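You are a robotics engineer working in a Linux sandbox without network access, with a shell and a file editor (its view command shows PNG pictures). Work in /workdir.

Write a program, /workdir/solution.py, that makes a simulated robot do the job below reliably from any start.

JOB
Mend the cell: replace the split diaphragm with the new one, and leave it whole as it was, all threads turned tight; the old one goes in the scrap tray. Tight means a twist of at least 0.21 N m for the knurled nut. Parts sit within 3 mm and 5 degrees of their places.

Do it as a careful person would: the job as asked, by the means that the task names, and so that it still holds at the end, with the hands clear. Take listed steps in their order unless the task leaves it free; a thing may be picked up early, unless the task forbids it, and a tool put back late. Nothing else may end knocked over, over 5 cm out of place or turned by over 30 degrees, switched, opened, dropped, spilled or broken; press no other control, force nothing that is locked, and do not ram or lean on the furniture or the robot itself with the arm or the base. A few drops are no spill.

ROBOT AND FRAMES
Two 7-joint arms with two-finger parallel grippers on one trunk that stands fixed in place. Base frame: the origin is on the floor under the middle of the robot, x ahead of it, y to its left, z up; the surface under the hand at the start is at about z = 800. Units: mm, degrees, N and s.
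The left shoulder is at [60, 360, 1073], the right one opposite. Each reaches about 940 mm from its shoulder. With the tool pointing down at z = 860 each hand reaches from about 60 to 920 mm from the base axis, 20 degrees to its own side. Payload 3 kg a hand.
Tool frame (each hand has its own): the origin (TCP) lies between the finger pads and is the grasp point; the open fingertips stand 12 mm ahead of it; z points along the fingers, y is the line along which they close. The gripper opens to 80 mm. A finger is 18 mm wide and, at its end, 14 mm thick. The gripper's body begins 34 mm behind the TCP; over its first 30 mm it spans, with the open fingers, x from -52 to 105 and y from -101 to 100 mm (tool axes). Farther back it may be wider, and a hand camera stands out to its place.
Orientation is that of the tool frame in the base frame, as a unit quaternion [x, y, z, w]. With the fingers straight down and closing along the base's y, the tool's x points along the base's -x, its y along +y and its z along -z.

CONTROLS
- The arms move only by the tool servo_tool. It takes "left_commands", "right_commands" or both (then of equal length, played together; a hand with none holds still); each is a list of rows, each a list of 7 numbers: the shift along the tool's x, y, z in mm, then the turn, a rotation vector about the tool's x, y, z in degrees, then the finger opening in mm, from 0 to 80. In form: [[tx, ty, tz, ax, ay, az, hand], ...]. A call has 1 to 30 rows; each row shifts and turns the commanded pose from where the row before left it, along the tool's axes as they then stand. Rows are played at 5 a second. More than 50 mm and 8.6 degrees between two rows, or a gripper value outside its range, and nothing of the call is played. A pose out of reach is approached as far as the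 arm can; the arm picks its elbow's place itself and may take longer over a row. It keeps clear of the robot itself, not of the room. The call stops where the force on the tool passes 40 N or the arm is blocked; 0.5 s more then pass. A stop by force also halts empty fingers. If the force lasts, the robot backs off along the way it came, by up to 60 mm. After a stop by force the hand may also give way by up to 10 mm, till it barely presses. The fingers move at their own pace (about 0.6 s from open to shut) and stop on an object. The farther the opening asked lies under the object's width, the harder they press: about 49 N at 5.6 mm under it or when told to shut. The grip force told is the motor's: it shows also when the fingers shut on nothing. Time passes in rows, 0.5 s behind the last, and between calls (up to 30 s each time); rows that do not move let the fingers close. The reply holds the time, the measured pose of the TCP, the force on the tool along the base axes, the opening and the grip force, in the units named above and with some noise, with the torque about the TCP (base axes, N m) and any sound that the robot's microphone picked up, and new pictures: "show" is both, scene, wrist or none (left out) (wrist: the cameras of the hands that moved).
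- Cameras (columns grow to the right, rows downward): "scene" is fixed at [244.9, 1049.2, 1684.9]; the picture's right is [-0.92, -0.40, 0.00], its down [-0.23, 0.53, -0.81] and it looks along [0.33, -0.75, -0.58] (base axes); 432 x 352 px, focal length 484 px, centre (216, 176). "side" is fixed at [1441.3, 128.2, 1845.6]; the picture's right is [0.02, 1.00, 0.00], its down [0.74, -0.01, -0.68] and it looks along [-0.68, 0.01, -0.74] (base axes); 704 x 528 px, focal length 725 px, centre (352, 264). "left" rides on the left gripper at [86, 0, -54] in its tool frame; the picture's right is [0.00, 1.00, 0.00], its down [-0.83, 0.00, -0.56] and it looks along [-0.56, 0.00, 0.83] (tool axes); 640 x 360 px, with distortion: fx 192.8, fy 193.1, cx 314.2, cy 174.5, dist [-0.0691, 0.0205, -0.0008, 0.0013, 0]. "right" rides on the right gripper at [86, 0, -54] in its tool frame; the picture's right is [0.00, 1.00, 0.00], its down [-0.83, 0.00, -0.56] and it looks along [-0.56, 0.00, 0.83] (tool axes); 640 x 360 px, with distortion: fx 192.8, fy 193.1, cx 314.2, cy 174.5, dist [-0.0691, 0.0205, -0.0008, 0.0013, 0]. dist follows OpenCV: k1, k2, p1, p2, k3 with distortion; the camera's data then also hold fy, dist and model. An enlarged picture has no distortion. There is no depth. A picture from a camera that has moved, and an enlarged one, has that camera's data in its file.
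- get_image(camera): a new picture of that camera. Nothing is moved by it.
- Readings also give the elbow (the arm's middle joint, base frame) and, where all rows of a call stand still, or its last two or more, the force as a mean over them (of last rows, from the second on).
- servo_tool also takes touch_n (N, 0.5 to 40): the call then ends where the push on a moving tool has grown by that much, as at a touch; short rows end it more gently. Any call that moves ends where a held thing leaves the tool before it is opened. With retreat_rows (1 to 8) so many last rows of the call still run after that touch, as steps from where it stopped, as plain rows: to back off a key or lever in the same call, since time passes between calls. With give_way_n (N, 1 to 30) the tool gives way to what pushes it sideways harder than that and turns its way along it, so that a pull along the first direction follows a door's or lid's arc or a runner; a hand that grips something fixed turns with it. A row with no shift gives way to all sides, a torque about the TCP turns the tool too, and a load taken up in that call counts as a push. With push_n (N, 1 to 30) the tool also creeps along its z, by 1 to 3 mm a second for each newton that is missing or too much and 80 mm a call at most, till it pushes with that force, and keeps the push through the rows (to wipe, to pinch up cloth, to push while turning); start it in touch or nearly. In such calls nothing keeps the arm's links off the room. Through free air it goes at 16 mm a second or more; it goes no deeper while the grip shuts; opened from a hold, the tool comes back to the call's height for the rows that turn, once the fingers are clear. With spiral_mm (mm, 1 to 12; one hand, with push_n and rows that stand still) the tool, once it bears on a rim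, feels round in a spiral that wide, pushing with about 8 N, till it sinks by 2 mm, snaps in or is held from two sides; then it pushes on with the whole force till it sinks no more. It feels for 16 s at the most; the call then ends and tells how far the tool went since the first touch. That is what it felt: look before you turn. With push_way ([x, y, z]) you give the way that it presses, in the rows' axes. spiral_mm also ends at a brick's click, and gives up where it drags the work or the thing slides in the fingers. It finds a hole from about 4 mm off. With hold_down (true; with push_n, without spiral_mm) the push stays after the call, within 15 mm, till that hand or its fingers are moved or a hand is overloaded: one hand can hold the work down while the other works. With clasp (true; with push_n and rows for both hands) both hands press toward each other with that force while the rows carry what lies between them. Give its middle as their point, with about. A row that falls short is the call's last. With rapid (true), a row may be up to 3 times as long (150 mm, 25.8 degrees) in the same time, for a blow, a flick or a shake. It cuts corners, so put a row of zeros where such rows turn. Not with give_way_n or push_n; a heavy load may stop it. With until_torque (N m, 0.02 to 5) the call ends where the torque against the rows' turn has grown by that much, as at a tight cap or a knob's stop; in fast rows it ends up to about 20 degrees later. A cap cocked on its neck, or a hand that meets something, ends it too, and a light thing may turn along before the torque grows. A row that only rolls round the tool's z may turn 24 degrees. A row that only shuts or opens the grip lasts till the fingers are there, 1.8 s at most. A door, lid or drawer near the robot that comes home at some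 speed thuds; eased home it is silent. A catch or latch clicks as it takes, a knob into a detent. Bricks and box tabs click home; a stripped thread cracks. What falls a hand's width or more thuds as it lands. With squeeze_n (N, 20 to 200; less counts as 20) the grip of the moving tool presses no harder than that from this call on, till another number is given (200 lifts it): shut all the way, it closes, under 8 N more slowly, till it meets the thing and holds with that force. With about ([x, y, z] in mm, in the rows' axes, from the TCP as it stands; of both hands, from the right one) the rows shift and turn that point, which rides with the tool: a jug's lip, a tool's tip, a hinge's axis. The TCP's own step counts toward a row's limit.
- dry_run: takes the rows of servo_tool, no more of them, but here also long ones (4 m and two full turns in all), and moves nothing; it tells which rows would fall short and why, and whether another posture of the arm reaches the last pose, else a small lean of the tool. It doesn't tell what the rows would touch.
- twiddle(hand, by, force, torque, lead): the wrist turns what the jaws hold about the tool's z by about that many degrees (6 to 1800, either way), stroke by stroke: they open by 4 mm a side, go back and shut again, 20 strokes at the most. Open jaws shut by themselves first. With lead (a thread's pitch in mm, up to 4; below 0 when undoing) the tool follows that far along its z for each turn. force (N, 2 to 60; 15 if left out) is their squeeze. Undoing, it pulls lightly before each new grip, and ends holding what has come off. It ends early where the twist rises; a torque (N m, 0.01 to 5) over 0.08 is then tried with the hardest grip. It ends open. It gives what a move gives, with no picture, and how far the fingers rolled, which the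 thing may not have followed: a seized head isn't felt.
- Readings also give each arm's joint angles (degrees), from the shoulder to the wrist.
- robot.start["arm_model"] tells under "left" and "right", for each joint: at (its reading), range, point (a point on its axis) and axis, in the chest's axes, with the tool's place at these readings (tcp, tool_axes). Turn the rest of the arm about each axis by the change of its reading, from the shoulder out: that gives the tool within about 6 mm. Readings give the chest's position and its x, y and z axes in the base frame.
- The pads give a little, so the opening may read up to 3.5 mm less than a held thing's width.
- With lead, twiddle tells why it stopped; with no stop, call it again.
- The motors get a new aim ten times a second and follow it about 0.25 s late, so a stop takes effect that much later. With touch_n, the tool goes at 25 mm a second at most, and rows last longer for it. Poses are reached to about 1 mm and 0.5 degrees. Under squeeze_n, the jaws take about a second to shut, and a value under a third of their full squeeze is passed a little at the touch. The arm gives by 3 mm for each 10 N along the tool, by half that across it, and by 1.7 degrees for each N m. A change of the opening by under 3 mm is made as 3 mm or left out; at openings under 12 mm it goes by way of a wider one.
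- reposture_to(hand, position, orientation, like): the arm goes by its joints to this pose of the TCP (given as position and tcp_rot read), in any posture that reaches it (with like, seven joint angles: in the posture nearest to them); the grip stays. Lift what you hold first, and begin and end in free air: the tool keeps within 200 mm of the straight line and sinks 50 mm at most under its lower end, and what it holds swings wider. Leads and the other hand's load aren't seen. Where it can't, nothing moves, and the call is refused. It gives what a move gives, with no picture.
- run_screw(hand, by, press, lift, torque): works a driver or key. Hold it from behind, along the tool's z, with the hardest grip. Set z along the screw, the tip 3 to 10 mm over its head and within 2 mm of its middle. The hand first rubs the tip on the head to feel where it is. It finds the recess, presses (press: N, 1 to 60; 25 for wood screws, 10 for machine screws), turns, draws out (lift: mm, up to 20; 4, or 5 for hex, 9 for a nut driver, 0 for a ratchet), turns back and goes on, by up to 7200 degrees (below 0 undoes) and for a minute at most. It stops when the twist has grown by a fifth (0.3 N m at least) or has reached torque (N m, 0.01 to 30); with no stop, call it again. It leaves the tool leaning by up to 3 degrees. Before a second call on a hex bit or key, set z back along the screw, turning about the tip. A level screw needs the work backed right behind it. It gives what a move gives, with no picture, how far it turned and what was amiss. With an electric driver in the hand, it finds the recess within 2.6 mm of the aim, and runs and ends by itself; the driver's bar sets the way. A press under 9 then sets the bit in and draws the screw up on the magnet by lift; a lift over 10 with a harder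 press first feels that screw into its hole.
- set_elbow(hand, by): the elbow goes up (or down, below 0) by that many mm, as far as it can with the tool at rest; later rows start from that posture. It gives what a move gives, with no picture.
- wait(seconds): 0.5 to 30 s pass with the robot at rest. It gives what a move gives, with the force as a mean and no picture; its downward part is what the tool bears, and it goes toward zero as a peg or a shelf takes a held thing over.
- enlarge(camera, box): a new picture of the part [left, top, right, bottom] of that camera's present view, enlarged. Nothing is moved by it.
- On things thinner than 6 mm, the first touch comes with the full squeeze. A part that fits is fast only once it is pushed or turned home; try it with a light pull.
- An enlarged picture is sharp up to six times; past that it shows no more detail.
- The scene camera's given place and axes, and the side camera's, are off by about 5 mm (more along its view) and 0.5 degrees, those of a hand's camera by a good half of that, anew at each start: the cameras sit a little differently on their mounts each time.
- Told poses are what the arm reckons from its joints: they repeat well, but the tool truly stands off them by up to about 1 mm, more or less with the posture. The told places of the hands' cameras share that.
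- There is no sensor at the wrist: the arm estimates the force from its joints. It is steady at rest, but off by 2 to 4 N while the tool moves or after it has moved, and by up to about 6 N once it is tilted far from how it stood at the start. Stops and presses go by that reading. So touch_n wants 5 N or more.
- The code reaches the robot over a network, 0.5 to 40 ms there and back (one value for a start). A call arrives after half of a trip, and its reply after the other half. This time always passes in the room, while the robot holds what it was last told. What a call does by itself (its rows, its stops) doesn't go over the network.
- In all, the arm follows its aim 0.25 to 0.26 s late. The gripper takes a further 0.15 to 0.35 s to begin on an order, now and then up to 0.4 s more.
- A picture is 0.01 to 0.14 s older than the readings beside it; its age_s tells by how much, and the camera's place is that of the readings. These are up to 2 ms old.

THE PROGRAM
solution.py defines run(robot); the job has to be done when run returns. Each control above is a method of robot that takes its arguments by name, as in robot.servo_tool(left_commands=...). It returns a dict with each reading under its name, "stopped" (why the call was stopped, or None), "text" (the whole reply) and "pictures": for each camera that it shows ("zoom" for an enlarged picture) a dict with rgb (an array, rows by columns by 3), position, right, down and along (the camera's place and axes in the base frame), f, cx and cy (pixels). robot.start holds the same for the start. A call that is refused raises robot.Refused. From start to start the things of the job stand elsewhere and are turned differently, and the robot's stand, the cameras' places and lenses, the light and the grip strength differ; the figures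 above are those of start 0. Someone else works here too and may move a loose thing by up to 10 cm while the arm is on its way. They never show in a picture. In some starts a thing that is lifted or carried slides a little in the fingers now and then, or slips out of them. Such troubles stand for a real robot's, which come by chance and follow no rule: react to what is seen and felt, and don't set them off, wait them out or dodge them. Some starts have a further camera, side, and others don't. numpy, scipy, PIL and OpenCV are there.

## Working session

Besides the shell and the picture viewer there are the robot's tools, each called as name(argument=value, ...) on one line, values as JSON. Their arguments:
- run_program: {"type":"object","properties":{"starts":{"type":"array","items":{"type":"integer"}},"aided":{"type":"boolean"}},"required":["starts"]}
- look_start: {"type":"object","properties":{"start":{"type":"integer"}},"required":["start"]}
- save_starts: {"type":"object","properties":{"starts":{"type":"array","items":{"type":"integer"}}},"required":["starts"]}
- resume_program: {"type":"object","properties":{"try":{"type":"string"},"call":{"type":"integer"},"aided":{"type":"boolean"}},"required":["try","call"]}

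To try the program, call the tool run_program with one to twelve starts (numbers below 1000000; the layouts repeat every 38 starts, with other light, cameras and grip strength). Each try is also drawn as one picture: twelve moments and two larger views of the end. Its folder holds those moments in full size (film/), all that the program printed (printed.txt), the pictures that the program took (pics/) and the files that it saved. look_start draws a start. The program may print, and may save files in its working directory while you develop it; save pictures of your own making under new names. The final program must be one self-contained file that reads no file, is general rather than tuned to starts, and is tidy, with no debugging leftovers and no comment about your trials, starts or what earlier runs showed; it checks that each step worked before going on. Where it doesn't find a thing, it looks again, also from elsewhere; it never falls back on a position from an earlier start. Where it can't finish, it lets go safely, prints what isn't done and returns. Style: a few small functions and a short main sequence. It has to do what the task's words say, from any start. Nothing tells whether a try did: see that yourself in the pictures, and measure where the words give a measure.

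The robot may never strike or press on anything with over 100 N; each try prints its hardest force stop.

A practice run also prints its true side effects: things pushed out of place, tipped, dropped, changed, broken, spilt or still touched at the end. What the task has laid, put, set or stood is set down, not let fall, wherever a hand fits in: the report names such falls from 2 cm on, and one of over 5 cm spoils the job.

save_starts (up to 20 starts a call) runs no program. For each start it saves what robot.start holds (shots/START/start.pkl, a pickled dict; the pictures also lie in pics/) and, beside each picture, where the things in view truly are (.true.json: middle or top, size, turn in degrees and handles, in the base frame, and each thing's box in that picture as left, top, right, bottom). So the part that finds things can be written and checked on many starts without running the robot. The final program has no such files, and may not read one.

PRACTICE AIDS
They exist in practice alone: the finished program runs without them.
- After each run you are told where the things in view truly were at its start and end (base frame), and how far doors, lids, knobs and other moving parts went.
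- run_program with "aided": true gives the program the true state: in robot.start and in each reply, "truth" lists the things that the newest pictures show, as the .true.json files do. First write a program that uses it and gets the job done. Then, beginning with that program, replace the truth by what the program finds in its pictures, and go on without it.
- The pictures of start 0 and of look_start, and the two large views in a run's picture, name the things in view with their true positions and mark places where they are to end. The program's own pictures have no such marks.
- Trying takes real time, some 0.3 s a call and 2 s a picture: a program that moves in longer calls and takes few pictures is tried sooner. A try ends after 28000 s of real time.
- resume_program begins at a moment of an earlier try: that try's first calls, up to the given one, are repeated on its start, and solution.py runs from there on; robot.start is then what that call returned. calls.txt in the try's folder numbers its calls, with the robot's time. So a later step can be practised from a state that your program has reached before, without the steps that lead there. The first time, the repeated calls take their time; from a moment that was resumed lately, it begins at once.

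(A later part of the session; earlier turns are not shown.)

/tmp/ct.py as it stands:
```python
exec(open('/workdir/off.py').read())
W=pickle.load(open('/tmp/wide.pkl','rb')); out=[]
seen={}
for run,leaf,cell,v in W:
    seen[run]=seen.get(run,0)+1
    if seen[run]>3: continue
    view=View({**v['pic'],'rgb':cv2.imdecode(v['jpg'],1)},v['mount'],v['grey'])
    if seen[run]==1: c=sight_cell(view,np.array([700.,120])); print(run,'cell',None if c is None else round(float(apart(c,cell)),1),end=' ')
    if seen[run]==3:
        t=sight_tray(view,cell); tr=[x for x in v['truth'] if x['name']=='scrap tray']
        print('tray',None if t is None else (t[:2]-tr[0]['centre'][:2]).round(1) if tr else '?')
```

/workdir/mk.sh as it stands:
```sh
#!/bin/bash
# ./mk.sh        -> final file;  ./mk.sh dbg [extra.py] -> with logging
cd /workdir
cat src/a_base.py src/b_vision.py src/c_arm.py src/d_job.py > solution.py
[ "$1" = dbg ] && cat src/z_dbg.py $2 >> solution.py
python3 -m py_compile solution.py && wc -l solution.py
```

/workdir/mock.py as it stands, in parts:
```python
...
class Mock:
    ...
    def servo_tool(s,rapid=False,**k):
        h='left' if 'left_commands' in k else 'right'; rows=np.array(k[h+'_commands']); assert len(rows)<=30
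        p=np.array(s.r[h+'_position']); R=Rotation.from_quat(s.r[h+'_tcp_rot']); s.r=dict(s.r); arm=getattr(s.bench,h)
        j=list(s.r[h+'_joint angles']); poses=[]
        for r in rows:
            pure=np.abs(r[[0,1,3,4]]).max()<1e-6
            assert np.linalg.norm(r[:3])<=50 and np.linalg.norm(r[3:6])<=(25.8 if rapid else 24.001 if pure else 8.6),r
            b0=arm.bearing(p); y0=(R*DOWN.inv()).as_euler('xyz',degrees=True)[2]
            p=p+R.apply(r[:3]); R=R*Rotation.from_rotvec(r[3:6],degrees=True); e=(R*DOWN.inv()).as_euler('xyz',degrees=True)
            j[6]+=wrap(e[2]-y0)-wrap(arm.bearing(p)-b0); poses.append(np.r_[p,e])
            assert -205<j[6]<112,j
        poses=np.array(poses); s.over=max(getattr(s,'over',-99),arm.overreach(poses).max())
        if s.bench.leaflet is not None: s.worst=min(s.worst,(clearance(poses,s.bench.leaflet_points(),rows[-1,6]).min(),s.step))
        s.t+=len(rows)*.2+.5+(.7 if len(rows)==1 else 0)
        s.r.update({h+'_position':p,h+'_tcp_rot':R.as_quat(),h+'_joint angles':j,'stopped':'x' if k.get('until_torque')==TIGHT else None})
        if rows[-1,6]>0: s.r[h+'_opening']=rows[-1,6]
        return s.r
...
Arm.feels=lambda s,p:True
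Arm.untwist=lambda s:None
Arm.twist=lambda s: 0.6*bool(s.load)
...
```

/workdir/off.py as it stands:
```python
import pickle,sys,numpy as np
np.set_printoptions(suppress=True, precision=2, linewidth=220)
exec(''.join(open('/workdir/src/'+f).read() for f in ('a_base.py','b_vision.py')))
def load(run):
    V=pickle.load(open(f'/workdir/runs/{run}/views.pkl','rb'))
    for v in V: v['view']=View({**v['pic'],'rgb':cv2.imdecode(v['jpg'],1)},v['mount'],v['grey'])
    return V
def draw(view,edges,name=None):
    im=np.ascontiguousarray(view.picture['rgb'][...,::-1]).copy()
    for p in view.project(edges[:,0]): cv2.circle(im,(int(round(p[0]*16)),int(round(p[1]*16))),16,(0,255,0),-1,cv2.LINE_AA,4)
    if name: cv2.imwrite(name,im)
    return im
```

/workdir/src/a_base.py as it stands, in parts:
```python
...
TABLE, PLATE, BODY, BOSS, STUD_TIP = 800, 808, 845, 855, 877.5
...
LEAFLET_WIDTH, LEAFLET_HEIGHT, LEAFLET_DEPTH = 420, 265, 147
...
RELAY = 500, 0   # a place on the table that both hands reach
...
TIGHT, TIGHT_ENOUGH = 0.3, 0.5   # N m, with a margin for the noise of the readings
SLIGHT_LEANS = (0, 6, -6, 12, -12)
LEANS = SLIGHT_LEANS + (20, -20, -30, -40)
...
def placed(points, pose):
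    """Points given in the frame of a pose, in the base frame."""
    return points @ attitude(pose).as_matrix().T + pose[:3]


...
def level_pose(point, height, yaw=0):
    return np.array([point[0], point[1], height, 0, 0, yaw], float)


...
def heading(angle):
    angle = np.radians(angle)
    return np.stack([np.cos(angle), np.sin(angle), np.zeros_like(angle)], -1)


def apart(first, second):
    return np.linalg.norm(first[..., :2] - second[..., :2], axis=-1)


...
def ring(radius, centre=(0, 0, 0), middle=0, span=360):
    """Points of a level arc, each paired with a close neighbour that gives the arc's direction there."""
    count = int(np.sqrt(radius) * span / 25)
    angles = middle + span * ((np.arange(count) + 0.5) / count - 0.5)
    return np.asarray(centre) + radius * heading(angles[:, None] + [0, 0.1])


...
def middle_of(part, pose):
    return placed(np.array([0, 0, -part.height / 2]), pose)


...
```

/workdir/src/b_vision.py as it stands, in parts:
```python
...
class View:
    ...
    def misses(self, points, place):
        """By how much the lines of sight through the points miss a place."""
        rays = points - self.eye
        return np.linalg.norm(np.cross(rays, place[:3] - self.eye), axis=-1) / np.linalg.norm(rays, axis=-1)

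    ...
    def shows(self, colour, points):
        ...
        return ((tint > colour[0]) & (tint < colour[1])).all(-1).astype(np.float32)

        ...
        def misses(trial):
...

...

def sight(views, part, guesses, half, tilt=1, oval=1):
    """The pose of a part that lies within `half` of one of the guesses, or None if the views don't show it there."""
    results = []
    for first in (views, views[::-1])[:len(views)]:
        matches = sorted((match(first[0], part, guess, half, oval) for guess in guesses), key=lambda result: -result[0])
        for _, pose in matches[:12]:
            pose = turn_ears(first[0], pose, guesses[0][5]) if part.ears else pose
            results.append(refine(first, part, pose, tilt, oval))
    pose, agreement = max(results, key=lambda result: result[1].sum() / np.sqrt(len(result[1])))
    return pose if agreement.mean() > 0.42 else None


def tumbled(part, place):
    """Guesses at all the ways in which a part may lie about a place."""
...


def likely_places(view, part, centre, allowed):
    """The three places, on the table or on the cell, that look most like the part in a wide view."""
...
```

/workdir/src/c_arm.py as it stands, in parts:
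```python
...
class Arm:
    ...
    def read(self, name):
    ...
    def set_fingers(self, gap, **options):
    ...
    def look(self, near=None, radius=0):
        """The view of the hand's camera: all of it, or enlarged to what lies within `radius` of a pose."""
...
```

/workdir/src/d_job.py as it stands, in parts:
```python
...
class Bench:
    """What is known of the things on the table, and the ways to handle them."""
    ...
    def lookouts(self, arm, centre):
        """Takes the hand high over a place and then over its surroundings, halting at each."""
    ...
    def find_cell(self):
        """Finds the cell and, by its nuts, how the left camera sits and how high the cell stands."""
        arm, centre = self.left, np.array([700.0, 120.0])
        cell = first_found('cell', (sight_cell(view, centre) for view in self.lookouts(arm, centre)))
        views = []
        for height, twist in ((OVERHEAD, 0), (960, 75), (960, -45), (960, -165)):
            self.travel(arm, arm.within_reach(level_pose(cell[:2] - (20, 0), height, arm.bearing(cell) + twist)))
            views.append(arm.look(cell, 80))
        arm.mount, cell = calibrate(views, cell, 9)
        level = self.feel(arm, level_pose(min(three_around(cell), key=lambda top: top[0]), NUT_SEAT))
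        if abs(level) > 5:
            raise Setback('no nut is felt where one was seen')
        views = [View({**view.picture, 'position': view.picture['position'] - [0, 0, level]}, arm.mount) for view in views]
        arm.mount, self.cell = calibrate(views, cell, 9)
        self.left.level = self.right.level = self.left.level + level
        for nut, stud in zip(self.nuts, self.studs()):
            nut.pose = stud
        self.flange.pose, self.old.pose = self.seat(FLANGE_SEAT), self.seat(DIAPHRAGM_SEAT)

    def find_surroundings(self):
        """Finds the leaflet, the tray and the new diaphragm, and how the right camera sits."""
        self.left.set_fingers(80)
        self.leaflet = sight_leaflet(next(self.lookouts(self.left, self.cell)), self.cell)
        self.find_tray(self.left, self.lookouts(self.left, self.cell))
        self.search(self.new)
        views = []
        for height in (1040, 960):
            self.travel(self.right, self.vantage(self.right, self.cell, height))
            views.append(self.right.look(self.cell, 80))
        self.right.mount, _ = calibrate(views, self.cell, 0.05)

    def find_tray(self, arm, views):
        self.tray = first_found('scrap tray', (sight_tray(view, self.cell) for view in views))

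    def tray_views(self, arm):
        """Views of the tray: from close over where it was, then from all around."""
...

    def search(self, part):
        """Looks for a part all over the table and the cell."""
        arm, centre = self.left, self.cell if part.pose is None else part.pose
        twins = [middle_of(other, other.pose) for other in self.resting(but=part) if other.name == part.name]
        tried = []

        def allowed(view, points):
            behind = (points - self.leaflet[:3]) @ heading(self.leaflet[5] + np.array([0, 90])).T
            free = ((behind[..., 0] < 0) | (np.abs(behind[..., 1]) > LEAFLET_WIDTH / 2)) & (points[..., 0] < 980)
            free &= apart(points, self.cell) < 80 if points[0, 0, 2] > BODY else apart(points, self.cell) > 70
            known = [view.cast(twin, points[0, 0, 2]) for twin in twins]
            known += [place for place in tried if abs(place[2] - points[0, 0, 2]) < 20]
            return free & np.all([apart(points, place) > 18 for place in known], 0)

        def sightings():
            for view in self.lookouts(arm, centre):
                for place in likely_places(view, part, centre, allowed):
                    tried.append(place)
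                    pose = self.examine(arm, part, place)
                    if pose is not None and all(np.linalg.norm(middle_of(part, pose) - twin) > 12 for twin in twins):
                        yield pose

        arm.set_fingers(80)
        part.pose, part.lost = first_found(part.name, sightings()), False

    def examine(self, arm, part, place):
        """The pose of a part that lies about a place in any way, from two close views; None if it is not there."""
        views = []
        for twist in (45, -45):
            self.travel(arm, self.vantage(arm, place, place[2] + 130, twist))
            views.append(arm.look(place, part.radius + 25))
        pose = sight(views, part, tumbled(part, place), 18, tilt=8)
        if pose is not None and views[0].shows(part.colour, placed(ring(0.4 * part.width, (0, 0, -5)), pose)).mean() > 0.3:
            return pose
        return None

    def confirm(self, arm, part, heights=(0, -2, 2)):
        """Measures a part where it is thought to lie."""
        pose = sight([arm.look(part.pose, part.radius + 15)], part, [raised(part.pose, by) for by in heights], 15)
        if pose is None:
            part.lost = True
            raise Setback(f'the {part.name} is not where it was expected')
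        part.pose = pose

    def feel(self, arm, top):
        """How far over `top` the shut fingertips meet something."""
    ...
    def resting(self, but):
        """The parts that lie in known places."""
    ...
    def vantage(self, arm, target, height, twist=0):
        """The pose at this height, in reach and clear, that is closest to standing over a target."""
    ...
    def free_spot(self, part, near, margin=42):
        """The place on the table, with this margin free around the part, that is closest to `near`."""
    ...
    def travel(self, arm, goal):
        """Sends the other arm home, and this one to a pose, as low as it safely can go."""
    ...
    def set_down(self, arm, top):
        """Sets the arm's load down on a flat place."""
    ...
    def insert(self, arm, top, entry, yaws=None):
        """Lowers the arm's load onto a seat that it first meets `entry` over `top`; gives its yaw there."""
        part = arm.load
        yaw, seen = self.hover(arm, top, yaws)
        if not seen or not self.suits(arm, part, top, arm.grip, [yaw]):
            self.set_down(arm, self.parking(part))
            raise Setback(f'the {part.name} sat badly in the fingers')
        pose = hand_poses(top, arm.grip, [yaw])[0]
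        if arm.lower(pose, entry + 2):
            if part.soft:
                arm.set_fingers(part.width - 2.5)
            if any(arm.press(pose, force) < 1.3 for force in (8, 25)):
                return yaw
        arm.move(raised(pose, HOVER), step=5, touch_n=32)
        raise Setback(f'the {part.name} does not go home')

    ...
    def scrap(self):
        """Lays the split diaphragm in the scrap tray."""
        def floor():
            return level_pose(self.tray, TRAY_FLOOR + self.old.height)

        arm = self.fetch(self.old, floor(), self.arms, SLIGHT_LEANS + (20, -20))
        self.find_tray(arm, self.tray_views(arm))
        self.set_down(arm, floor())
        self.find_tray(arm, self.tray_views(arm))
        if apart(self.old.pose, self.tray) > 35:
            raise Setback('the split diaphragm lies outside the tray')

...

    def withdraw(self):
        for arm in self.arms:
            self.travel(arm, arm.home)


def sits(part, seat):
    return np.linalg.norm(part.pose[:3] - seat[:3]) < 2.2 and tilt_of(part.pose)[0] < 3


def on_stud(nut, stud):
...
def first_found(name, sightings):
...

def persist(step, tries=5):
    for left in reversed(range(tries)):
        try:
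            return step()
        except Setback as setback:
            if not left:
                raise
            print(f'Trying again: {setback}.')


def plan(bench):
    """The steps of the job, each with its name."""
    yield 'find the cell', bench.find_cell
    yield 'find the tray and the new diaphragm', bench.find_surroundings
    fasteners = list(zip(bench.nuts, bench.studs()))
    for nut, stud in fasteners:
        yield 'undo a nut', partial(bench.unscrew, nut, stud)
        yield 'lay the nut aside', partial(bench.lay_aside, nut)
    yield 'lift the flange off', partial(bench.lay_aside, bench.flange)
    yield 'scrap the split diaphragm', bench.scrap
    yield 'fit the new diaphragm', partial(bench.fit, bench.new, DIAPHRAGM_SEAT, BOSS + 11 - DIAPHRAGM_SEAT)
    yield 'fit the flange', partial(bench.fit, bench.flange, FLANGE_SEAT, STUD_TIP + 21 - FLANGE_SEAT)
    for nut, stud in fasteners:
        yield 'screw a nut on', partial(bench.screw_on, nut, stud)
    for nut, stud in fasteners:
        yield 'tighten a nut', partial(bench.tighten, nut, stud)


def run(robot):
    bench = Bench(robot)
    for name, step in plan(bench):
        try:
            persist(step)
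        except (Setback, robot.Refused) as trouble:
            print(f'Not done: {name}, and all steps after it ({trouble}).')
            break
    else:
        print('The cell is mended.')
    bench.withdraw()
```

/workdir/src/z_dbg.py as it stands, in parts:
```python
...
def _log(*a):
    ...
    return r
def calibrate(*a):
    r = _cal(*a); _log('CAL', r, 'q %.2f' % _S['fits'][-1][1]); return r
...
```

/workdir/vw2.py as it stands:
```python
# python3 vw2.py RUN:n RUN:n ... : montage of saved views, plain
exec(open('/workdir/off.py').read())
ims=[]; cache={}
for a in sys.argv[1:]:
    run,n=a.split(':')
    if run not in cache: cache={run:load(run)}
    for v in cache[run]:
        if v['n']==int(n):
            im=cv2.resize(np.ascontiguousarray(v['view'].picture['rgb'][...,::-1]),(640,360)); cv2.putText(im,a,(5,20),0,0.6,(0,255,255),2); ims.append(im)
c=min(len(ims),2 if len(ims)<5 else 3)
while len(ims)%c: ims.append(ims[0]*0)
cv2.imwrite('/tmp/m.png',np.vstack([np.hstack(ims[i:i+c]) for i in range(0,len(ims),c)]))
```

```bash
cd /workdir && sed -i "s/tr\[0\]\['centre'\]/(tr[0].get('centre') or tr[0].get('top') or [0,0])/" /tmp/ct.py && python3 /tmp/ct.py > /tmp/after.txt; sed "s#^exec(open('/workdir/off.py').read())#exec(open('/workdir/off.py').read().replace('/workdir/src/','/workdir/old/src019/'))#" /tmp/ct.py > /tmp/ct0.py; python3 /tmp/ct0.py > /tmp/before.txt; paste /tmp/before.txt /tmp/after.txt; python3 lk.py | cut -c1-90; python3 vw2.py 018_start76:143 018_start65:213
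```

```text
016_start1 cell 4.9 tray [2.5 0. ]	016_start1 cell 4.9 tray [2.5 0.3]
016_start10 cell 2.4 tray [-0.2 -0.4]	016_start10 cell 2.4 tray [-0.2 -0.5]
016_start13 cell 3.2 tray [-2.7 -1.1]	016_start13 cell 3.2 tray [-2.7 -1.1]
016_start2 cell 7.2 tray [-3.5  0.2]	016_start2 cell 7.2 tray [-3.5  0.2]
016_start20 cell 0.9 tray [2.4 0.8]	016_start20 cell 0.9 tray [2.5 0.9]
016_start9 cell 3.2 tray [2.7 0.9]	016_start9 cell 3.2 tray [2.8 0.9]
018_start45 cell 5.0 tray [1.6 1.2]	018_start45 cell 5.0 tray [1.5 1.5]
018_start46 cell 2.5 tray [ 1.3 -3.1]	018_start46 cell 2.5 tray [ 0.3 -3.1]
018_start47 cell 4.0 tray [ 0.1 -0.5]	018_start47 cell 4.0 tray [ 0.4 -0.6]
018_start50 cell 3.7 tray [ 0.3 -0.8]	018_start50 cell 3.7 tray [ 0.6 -0.3]
018_start57 cell 5.3 tray [-0.2  0.1]	018_start57 cell 5.3 tray [-0.3 -0.2]
018_start65 cell 4.0 tray [2.7 1.6]	018_start65 cell 4.0 tray [2.9 1.4]
018_start67 cell 3.3 tray [0.6 0.3]	018_start67 cell 3.3 tray [0.6 0.3]
018_start70 cell 2.5 tray [ 1.1 -1.4]	018_start70 cell 2.5 tray [ 1.1 -1.3]
018_start71 cell 1.1 tray [ 1.4 -0.4]	018_start71 cell 1.1 tray [ 1.4 -0.4]
018_start74 cell 3.3 tray [-1.2  1.2]	018_start74 cell 3.3 tray [-0.4 -0.5]
018_start75 cell 1.1 tray [ 1.3 -1.7]	018_start75 cell 1.1 tray [ 1.1 -1.6]
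018_start76 cell 3.7 tray [-0.1  0.3]	018_start76 cell 3.7 tray [-0.2  0.2]
019_start13 cell 3.1 tray [-0.7 -1.1]	019_start13 cell 3.1 tray [-1.7 -1.1]
019_start23 cell 1.9 tray [0.9 1.8]	019_start23 cell 1.9 tray [0.9 1.7]
019_start5 cell 5.9 tray [-0.7 -0.6]	019_start5 cell 5.9 tray [-0.6 -0.6]
123
018_start65 213 new diaphragm [ 377. -504. 1115.] 12 9 px [-896.  361.] [(284, 194, 806), 
018_start76 128 knurled nut [459. 323. 813.] 90 2 px [453.  -6.] [(729, 77, 810), (695, 86
018_start76 133 knurled nut [459. 323. 813.] 90 9 px [246.  -6.] [(980, 44, 810), (728, 15
018_start76 143 new diaphragm [762.  31. 805.] 0 9 px [160. 241.] [(672, 204, 860), (740, 
018_start76 148 knurled nut [459. 323. 813.] 90 9 px [ 381. -128.] [(702, 204, 865), (662,
018_start76 166 knurled nut [459. 323. 813.] 90 2 px [453.  -7.] [(729, 75, 810), (695, 87
018_start76 171 knurled nut [459. 323. 813.] 90 1 px [247.  -5.] [(945, 48, 810), (470, 33
018_start76 181 new diaphragm [762.  31. 805.] 0 9 px [161. 241.] [(669, 203, 860), (741, 
018_start76 186 knurled nut [459. 323. 813.] 90 9 px [ 380. -127.] [(702, 204, 865), (660,
018_start76 206 knurled nut [459. 323. 813.] 90 9 px [ 522. -229.] [(723, 77, 810), (704, 
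018_start76 211 knurled nut [459. 323. 813.] 90 1 px [504.  -5.] [(729, 78, 810), (470, 31
018_start76 216 knurled nut [459. 323. 813.] 90 9 px [ 827. -553.] [(723, 78, 810), (716, 
018_start76 221 knurled nut [638. 305. 810.] 0 9 px [312. -35.] [(722, 60, 810), (723, 107
018_start76 221 knurled nut [459. 323. 813.] 90 9 px [  364. -1014.] [(722, 60, 810), (723
018_start76 226 knurled nut [459. 323. 813.] 90 9 px [ 765. -120.] [(728, 83, 810), (710, 
018_start76 231 knurled nut [459. 323. 813.] 90 1 px [267.  -5.] [(974, 48, 810), (470, 33
018_start76 236 knurled nut [638. 305. 810.] 0 9 px [408. -14.] [(734, 65, 810), (731, 84,
018_start76 236 knurled nut [459. 323. 813.] 90 9 px [ 718. -934.] [(734, 65, 810), (731, 
[(('flange', 0), 3), (('knurled nut', 0), 53), (('knurled nut', 1), 3), (('knurled nut', 2
```

View /tmp/m.png

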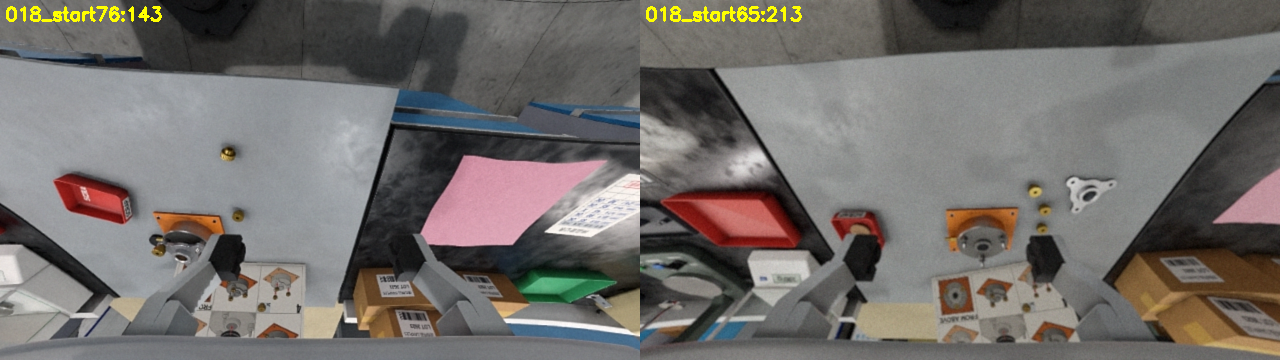

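```bash
cd /workdir && cat > /tmp/mv.py <<'E'
import pickle,glob,os,numpy as np
for r in sorted(glob.glob('runs/01[3-9]_*')):
    if not os.path.exists(r+'/views.pkl'): continue
    last={}; out=[]
    for v in pickle.load(open(r+'/views.pkl','rb')):
        for t in v.get('truth') or []:
            c=t.get('centre') or t.get('top')
            if c is None or not ('tray' in t['name'] or 'new' in t['name']): continue
            c=np.array(c,float); n=t['name']
            if n in last and np.hypot(*(c-last[n])[:2])>4 and (abs(c[2]-last[n][2])<2 and c[2]<835): out.append((v['n'],n,last[n].tolist(),c.tolist()))
            last[n]=c
    print(os.path.basename(r),out)
E
python3 /tmp/mv.py; grep -h "has moved\|not where" runs/01[3-9]_*/printed.txt | sort | uniq -c
```

```text
013_start0 []
013_start12 []
013_start23 []
014_start0 []
016_start1 []
016_start10 []
016_start13 []
016_start2 []
016_start20 []
016_start9 [(273, 'new diaphragm', [500.0, -1.0, 805.0], [621.0, -57.0, 805.0])]
017_start1 []
018_start45 []
018_start46 []
018_start47 []
018_start50 []
018_start57 []
018_start65 []
018_start67 []
018_start70 []
018_start71 []
018_start74 []
018_start75 []
018_start76 []
019_start0 []
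019_start13 []
019_start23 []
019_start5 []
      1 Not done: fit the new diaphragm, and all steps after it (the new diaphragm is not where it was expected).
      4 Trying again: the new diaphragm is not where it was expected.
      3 Trying again: the nut is not where it was expected.
```

```bash
cd /workdir && cat > ed.py <<'E'
def sub(f,a,b,n=1):
    f={'a':'src/a_base.py','b':'src/b_vision.py','c':'src/c_arm.py','d':'src/d_job.py','z':'src/z_dbg.py'}.get(f,f)
    s=open(f).read(); assert s.count(a)>=1,(f,a); assert n==0 or s.count(a)==n,(f,a,s.count(a)); open(f,'w').write(s.replace(a,b))
def span(f,a,z,b):
    """replace from a up to (not including) z"""
    f={'a':'src/a_base.py','b':'src/b_vision.py','c':'src/c_arm.py','d':'src/d_job.py','z':'src/z_dbg.py'}.get(f,f)
    s=open(f).read(); assert s.count(a)==1,(f,a,s.count(a)); i=s.index(a); j=s.index(z,i) if z else len(s); open(f,'w').write(s[:i]+b+s[j:])
E
python3 - <<'E'
from ed import *
sub('d','''        self.search(self.new)
        views = []
''','''        views = []
''')
sub('d','''        self.right.mount, _ = calibrate(views, self.cell, 0.05)
''','''        self.right.mount, _ = calibrate(views, self.cell, 0.05)
        self.search(self.new)
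''')
sub('d','self.find_tray(self.left, self.lookouts(self.left, self.cell))','self.find_tray(self.lookouts(self.left, self.cell))')
sub('d','def find_tray(self, arm, views):','def find_tray(self, views):')
sub('d','self.find_tray(arm, self.tray_views(arm))','self.find_tray(self.tray_views(arm))',2)
span('d','    def search(self, part):','    def confirm(','''    def search(self, part):
        """Looks for a part all over the table and the cell."""
        centre, tried = self.cell if part.pose is None else part.pose, []
        twins = [middle_of(other, other.pose) for other in self.resting(but=part) if other.name == part.name]

        def allowed(view, points):
            behind = (points - self.leaflet[:3]) @ heading(self.leaflet[5] + np.array([0, 90])).T
            free = ((behind[..., 0] < 0) | (np.abs(behind[..., 1]) > LEAFLET_WIDTH / 2)) & (points[..., 0] < 980)
            free &= apart(points, self.cell) < 80 if points[0, 0, 2] > BODY else apart(points, self.cell) > 70
            return free & np.all([view.misses(points, place) > 21 for place in twins + tried], 0)

        def sightings():
            for view in self.lookouts(self.left, centre):
                for place in likely_places(view, part, centre, allowed):
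                    tried.append(place)
                    pose = self.examine(part, place)
                    if pose is not None and all(np.linalg.norm(middle_of(part, pose) - twin) > 12 for twin in twins):
                        yield pose

        for arm in self.arms:
            arm.set_fingers(80)
        part.pose, part.lost = first_found(part.name, sightings()), False

    def examine(self, part, place):
        """The pose of a part that lies about a place in any way, from two close views; None if it is not there."""
        height, views = place[2] + 130, []
        arm = min(self.arms, key=lambda arm: max(apart(self.vantage(arm, place, height), place), 50))
        for twist in (45, -45):
            self.travel(arm, self.vantage(arm, place, height, twist))
            views.append(arm.look(place, part.radius + 30))
        pose = sight(views, part, tumbled(part, place), 22, tilt=8, least=0.52)
        if pose is None:
            return None
        face = placed(ring(0.4 * part.width, (0, 0, -5)), pose)
        return pose if views[0].shows(part.colour, face).mean() > 0.3 else None

''')
sub('b','def sight(views, part, guesses, half, tilt=1, oval=1):','def sight(views, part, guesses, half, tilt=1, oval=1, least=0.42):')
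sub('b','agreement.mean() > 0.42','agreement.mean() > least')
sub('d','''        if part.soft:
            _log('FELT', self.feel(self.left, level_pose(seat, height, self.left.aim[5])), part.pose - seat)
''','''        if part.soft:
            part.pose[2] = height + self.feel(self.left, level_pose(seat, height, self.left.aim[5]))
''')
span('d','    def withdraw(self):','def sits','''    def withdraw(self):
        """Sets down whatever is still held, and takes the hands away."""
        for arm in self.arms:
            if arm.load:
                self.set_down(arm, self.free_spot(arm.load, RELAY))
        self.travel(self.left, self.left.home)


''')
span('d','def persist(','def plan(','''def attempt(robot, name, step):
    """Tries a step till it works; False if it never does."""
    for _ in range(TRIES):
        try:
            step()
            return True
        except (Setback, robot.Refused) as trouble:
            print(f'A try to {name} failed: {trouble}.')
    return False


''')
span('d','def run(robot):',None,'''def run(robot):
    bench = Bench(robot)
    undone = next((name for name, step in plan(bench) if not attempt(robot, name, step)), None)
    attempt(robot, 'take the hands away', bench.withdraw)
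    print(f'Not done: {undone}, and all steps after it.' if undone else 'The cell is mended.')
''')
sub('a','SLIGHT_LEANS = (','TRIES = 7\nSLIGHT_LEANS = (')
sub('z','def calibrate(*a):','''_feel = Bench.feel
def _feel2(s, arm, top):
    r = _feel(s, arm, top); _log('FELT', top[:3], '%.2f' % r, s.new.pose); return r
Bench.feel = _feel2
def calibrate(*a):''')
E
sed -i 's/^Arm.untwist=lambda s:None/Arm.untwist=lambda s:None\nBench.feel=lambda s,a,t:0/' mock.py
./mk.sh && (python3 mock.py $(seq 0 18) > /tmp/m1.txt & python3 mock.py $(seq 19 37) > /tmp/m2.txt; wait; cat /tmp/m1.txt /tmp/m2.txt | cut -c1-170)
```

```text
1189 solution.py
0 ok t=375 ['spl:l0@12', 'new:l-6@-53'] [] over -0 leaf 20 ('fit the new diaphragm',) [(-90, 150), (-140, 100), (-20, 150), (-140, 240)] 4s
1 ok t=392 ['spl:r0@24', 'new:l-6@-41'] [] over -25 leaf 40 ('find the tray and the new diaphragm',) [(-80, 150), (-10, 150), (-60, 220), (40, 240)] 4s
2 ok t=376 ['spl:l12@-42', 'new:l0@48'] [] over -0 leaf 40 ('find the tray and the new diaphragm',) [(-90, 140), (-160, 140), (-90, 210), (10, 180)] 4s
3 ok t=393 ['spl:r0@24', 'new:l0@-18'] [] over -8 leaf 12 ('screw a nut on',) [(-90, 150), (-20, 150), (-70, 220), (-180, 0)] 4s
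4 ok t=392 ['spl:r0@24', 'new:l0@0'] [] over -3 leaf 40 ('find the tray and the new diaphragm',) [(-100, 150), (-30, 150), (-140, 90), (-70, 250)] 4s
5 ok t=391 ['spl:r0@23', 'new:l0@30'] [] over -1 leaf 40 ('find the tray and the new diaphragm',) [(-90, 150), (-140, 100), (-20, 150), (-110, 250)] 4s
6 ok t=376 ['spl:l0@12', 'new:l0@0'] [] over -1 leaf 40 ('find the tray and the new diaphragm',) [(-90, 150), (-20, 150), (-90, 220), (10, 250)] 4s
7 ok t=375 ['spl:l0@12', 'new:l12@0'] [] over -2 leaf 40 ('find the tray and the new diaphragm',) [(-90, 140), (-160, 140), (-90, 210), (10, 180)] 3s
8 ok t=391 ['spl:r0@18', 'new:l0@36'] [] over -0 leaf 37 ('fit the new diaphragm',) [(-60, 150), (-50, 220), (10, 150), (50, 250)] 3s
9 ok t=411 ['spl:r6@24', 'new:r0@0', 'new:l0@0', 'nut:l8@0'] [(8, 120)] over -0 leaf 40 ('find the tray and the new diaphragm',) [(-90, 150), (-140, 100), (-20, 150), (-1
10 ok t=394 ['spl:r0@30', 'new:l-12@-186'] [] over -0 leaf 4 ('fit the new diaphragm',) [(-80, 150), (-10, 150), (-60, 220), (40, 240)] 3s
11 ok t=392 ['spl:r6@24', 'new:l0@-36'] [] over -0 leaf 12 ('screw a nut on',) [(-90, 150), (-150, 110), (-20, 150), (-110, 250)] 3s
12 ok t=377 ['spl:l0@30', 'new:l0@6'] [] over -27 leaf 9 ('screw a nut on',) [(-60, 150), (-40, 220), (10, 150), (-20, 320)] 3s
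13 ok t=418 ['spl:r0@24', 'new:r6@12', 'new:l0@0'] [] over -0 leaf 12 ('screw a nut on',) [(-90, 150), (-20, 150), (-90, 220), (10, 250)] 4s
14 ok t=376 ['spl:l0@18', 'new:l0@0'] [] over -0 leaf 11 ('screw a nut on',) [(-60, 150), (-70, 220), (10, 150), (20, 270)] 3s
15 ok t=392 ['spl:r0@24', 'new:l0@24'] [] over -26 leaf 12 ('screw a nut on',) [(-50, 150), (-30, 220), (20, 150), (-10, 320)] 3s
16 ok t=376 ['spl:l0@18', 'new:l0@0'] [] over -1 leaf 12 ('screw a nut on',) [(-70, 150), (-70, 220), (0, 150), (20, 270)] 3s
17 ok t=375 ['spl:l0@12', 'new:l0@-90'] [] over -2 leaf 12 ('screw a nut on',) [(-90, 140), (-160, 140), (-90, 210), (10, 180)] 3s
18 ok t=376 ['spl:l0@24', 'new:l0@-78'] [] over -0 leaf 12 ('screw a nut on',) [(-90, 140), (-90, 210), (-20, 150), (10, 250)] 3s
19 ok t=379 ['spl:l0@18', 'new:l-12@-155'] [] over -0 leaf 12 ('screw a nut on',) [(-90, 150), (-20, 150), (-90, 220), (10, 250)] 4s
20 ok t=374 ['spl:l12@-48', 'new:l0@84'] [] over -0 leaf 8 ('scrap the split diaphragm',) [(-90, 150), (-140, 100), (-20, 150), (-140, 240)] 4s
21 ok t=392 ['spl:r0@24', 'new:l0@0'] [] over -0 leaf 40 ('find the tray and the new diaphragm',) [(-90, 150), (-20, 150), (-80, 220), (20, 250)] 4s
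22 ok t=377 ['spl:l0@24', 'new:l0@0'] [] over -4 leaf 11 ('screw a nut on',) [(-70, 150), (-50, 220), (0, 150), (-30, 320)] 4s
23 ok t=377 ['spl:l0@18', 'new:l-12@-77'] [] over -0 leaf 9 ('fit the new diaphragm',) [(-30, 150), (-40, 220), (30, 190), (-60, 320)] 4s
24 ok t=375 ['spl:l0@12', 'new:l0@0'] [] over -1 leaf 11 ('undo a nut',) [(-90, 140), (-160, 140), (-90, 210), (10, 180)] 4s
25 ok t=378 ['spl:l0@12', 'new:l0@6'] [] over -0 leaf 40 ('find the tray and the new diaphragm',) [(-90, 150), (-20, 150), (-90, 220), (10, 250)] 4s
26 ok t=390 ['spl:r0@24', 'new:l0@0'] [] over -1 leaf 12 ('screw a nut on',) [(-60, 140), (-50, 210), (10, 150), (-30, 310)] 4s
27 ok t=417 ['spl:r0@30', 'new:r12@54', 'new:l0@0'] [] over -0 leaf 16 ('fit the new diaphragm',) [(-90, 150), (-150, 110), (-20, 150), (-140, 240)] 4s
28 ok t=392 ['spl:r0@18', 'new:l0@0'] [] over -0 leaf 12 ('screw a nut on',) [(-100, 150), (-30, 150), (-90, 220), (10, 250)] 3s
29 ok t=415 ['spl:l0@12', 'spl:r0@0', 'new:l0@-36'] [] over -1 leaf 12 ('screw a nut on',) [(-90, 150), (-140, 100), (-20, 150), (-140, 240)] 4s
30 ok t=389 ['spl:r0@18', 'new:l0@24'] [] over 2 leaf 12 ('screw a nut on',) [(-100, 150), (-30, 150), (-140, 90), (-80, 250)] 3s
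31 ok t=391 ['spl:r0@24', 'new:l6@12'] [] over -3 leaf 12 ('screw a nut on',) [(-80, 160), (-10, 150), (-140, 70), (-30, 250)] 3s
32 ok t=417 ['spl:l0@24', 'new:r12@36', 'new:l0@0'] [] over -0 leaf 12 ('screw a nut on',) [(-90, 140), (-160, 140), (-90, 210), (10, 180)] 4s
33 ok t=392 ['spl:r0@24', 'new:l0@12'] [] over -10 leaf 28 ('fit the new diaphragm',) [(-80, 150), (-10, 150), (-60, 220), (40, 240)] 3s
34 ok t=378 ['spl:l0@12', 'new:l0@0'] [] over -2 leaf 12 ('screw a nut on',) [(-60, 150), (-60, 220), (10, 150), (-80, 320)] 3s
35 ok t=377 ['spl:l0@12', 'new:l0@90'] [] over -1 leaf 12 ('screw a nut on',) [(-80, 150), (-10, 150), (-70, 220), (20, 270)] 3s
36 ok t=374 ['spl:l0@-23', 'new:l0@18'] [] over -10 leaf 28 ('fit the new diaphragm',) [(-90, 140), (-80, 210), (-20, 150), (-180, 20)] 3s
37 ok t=385 ['spl:r0@24', 'new:l0@36', 'nut:l12@-6'] [(12, 120)] over -1 leaf 19 ('screw a nut on',) [(-100, 150), (-30, 150), (-140, 90), (-80, 250)] 3s
```

```bash
cd /workdir && sed -i 's/j\[6\]+=wrap(e\[2\]-y0)-wrap(arm.bearing(p)-b0)/j[6]+=arm.sense*(wrap(e[2]-y0)-wrap(arm.bearing(p)-b0))/' mock.py && python3 mock.py 27 9 | cut -c1-100; for r in runs/018_*; do echo "$r: $(grep -c slipped $r/printed.txt) $(tail -1 $r/printed.txt | cut -c1-120)"; done; ./mk.sh dbg; df -h /workdir | tail -1; du -sh runs
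```

```text
27 ok t=417 ['spl:r0@30', 'new:r12@54', 'new:l0@0'] [] over -0 leaf 16 ('fit the new diaphragm',) [(
9 ok t=411 ['spl:r6@24', 'new:r0@0', 'new:l0@0', 'nut:l8@0'] [(8, 120)] over -0 leaf 40 ('find the t
runs/018_start45: 0 The cell is mended.
runs/018_start46: 1 Not done: scrap the split diaphragm, and all steps after it (the fingers missed the split diaphragm).
runs/018_start47: 0 The cell is mended.
runs/018_start50: 1 The cell is mended.
runs/018_start57: 0 The cell is mended.
runs/018_start65: 1 Not done: fit the new diaphragm, and all steps after it (the new diaphragm is not where it was expected).
runs/018_start67: 0 Not done: scrap the split diaphragm, and all steps after it (the fingers missed the split diaphragm).
runs/018_start70: 4 The cell is mended.
runs/018_start71: 1 The cell is mended.
runs/018_start74: 3 Not done: screw a nut on, and all steps after it (the nut does not come free).
runs/018_start75: 0 The cell is mended.
runs/018_start76: 1 Not done: lay the nut aside, and all steps after it (the nut is nowhere to be seen).
1274 solution.py
/dev/vda        252G  2.3G   79G   3% /
603M	runs
```

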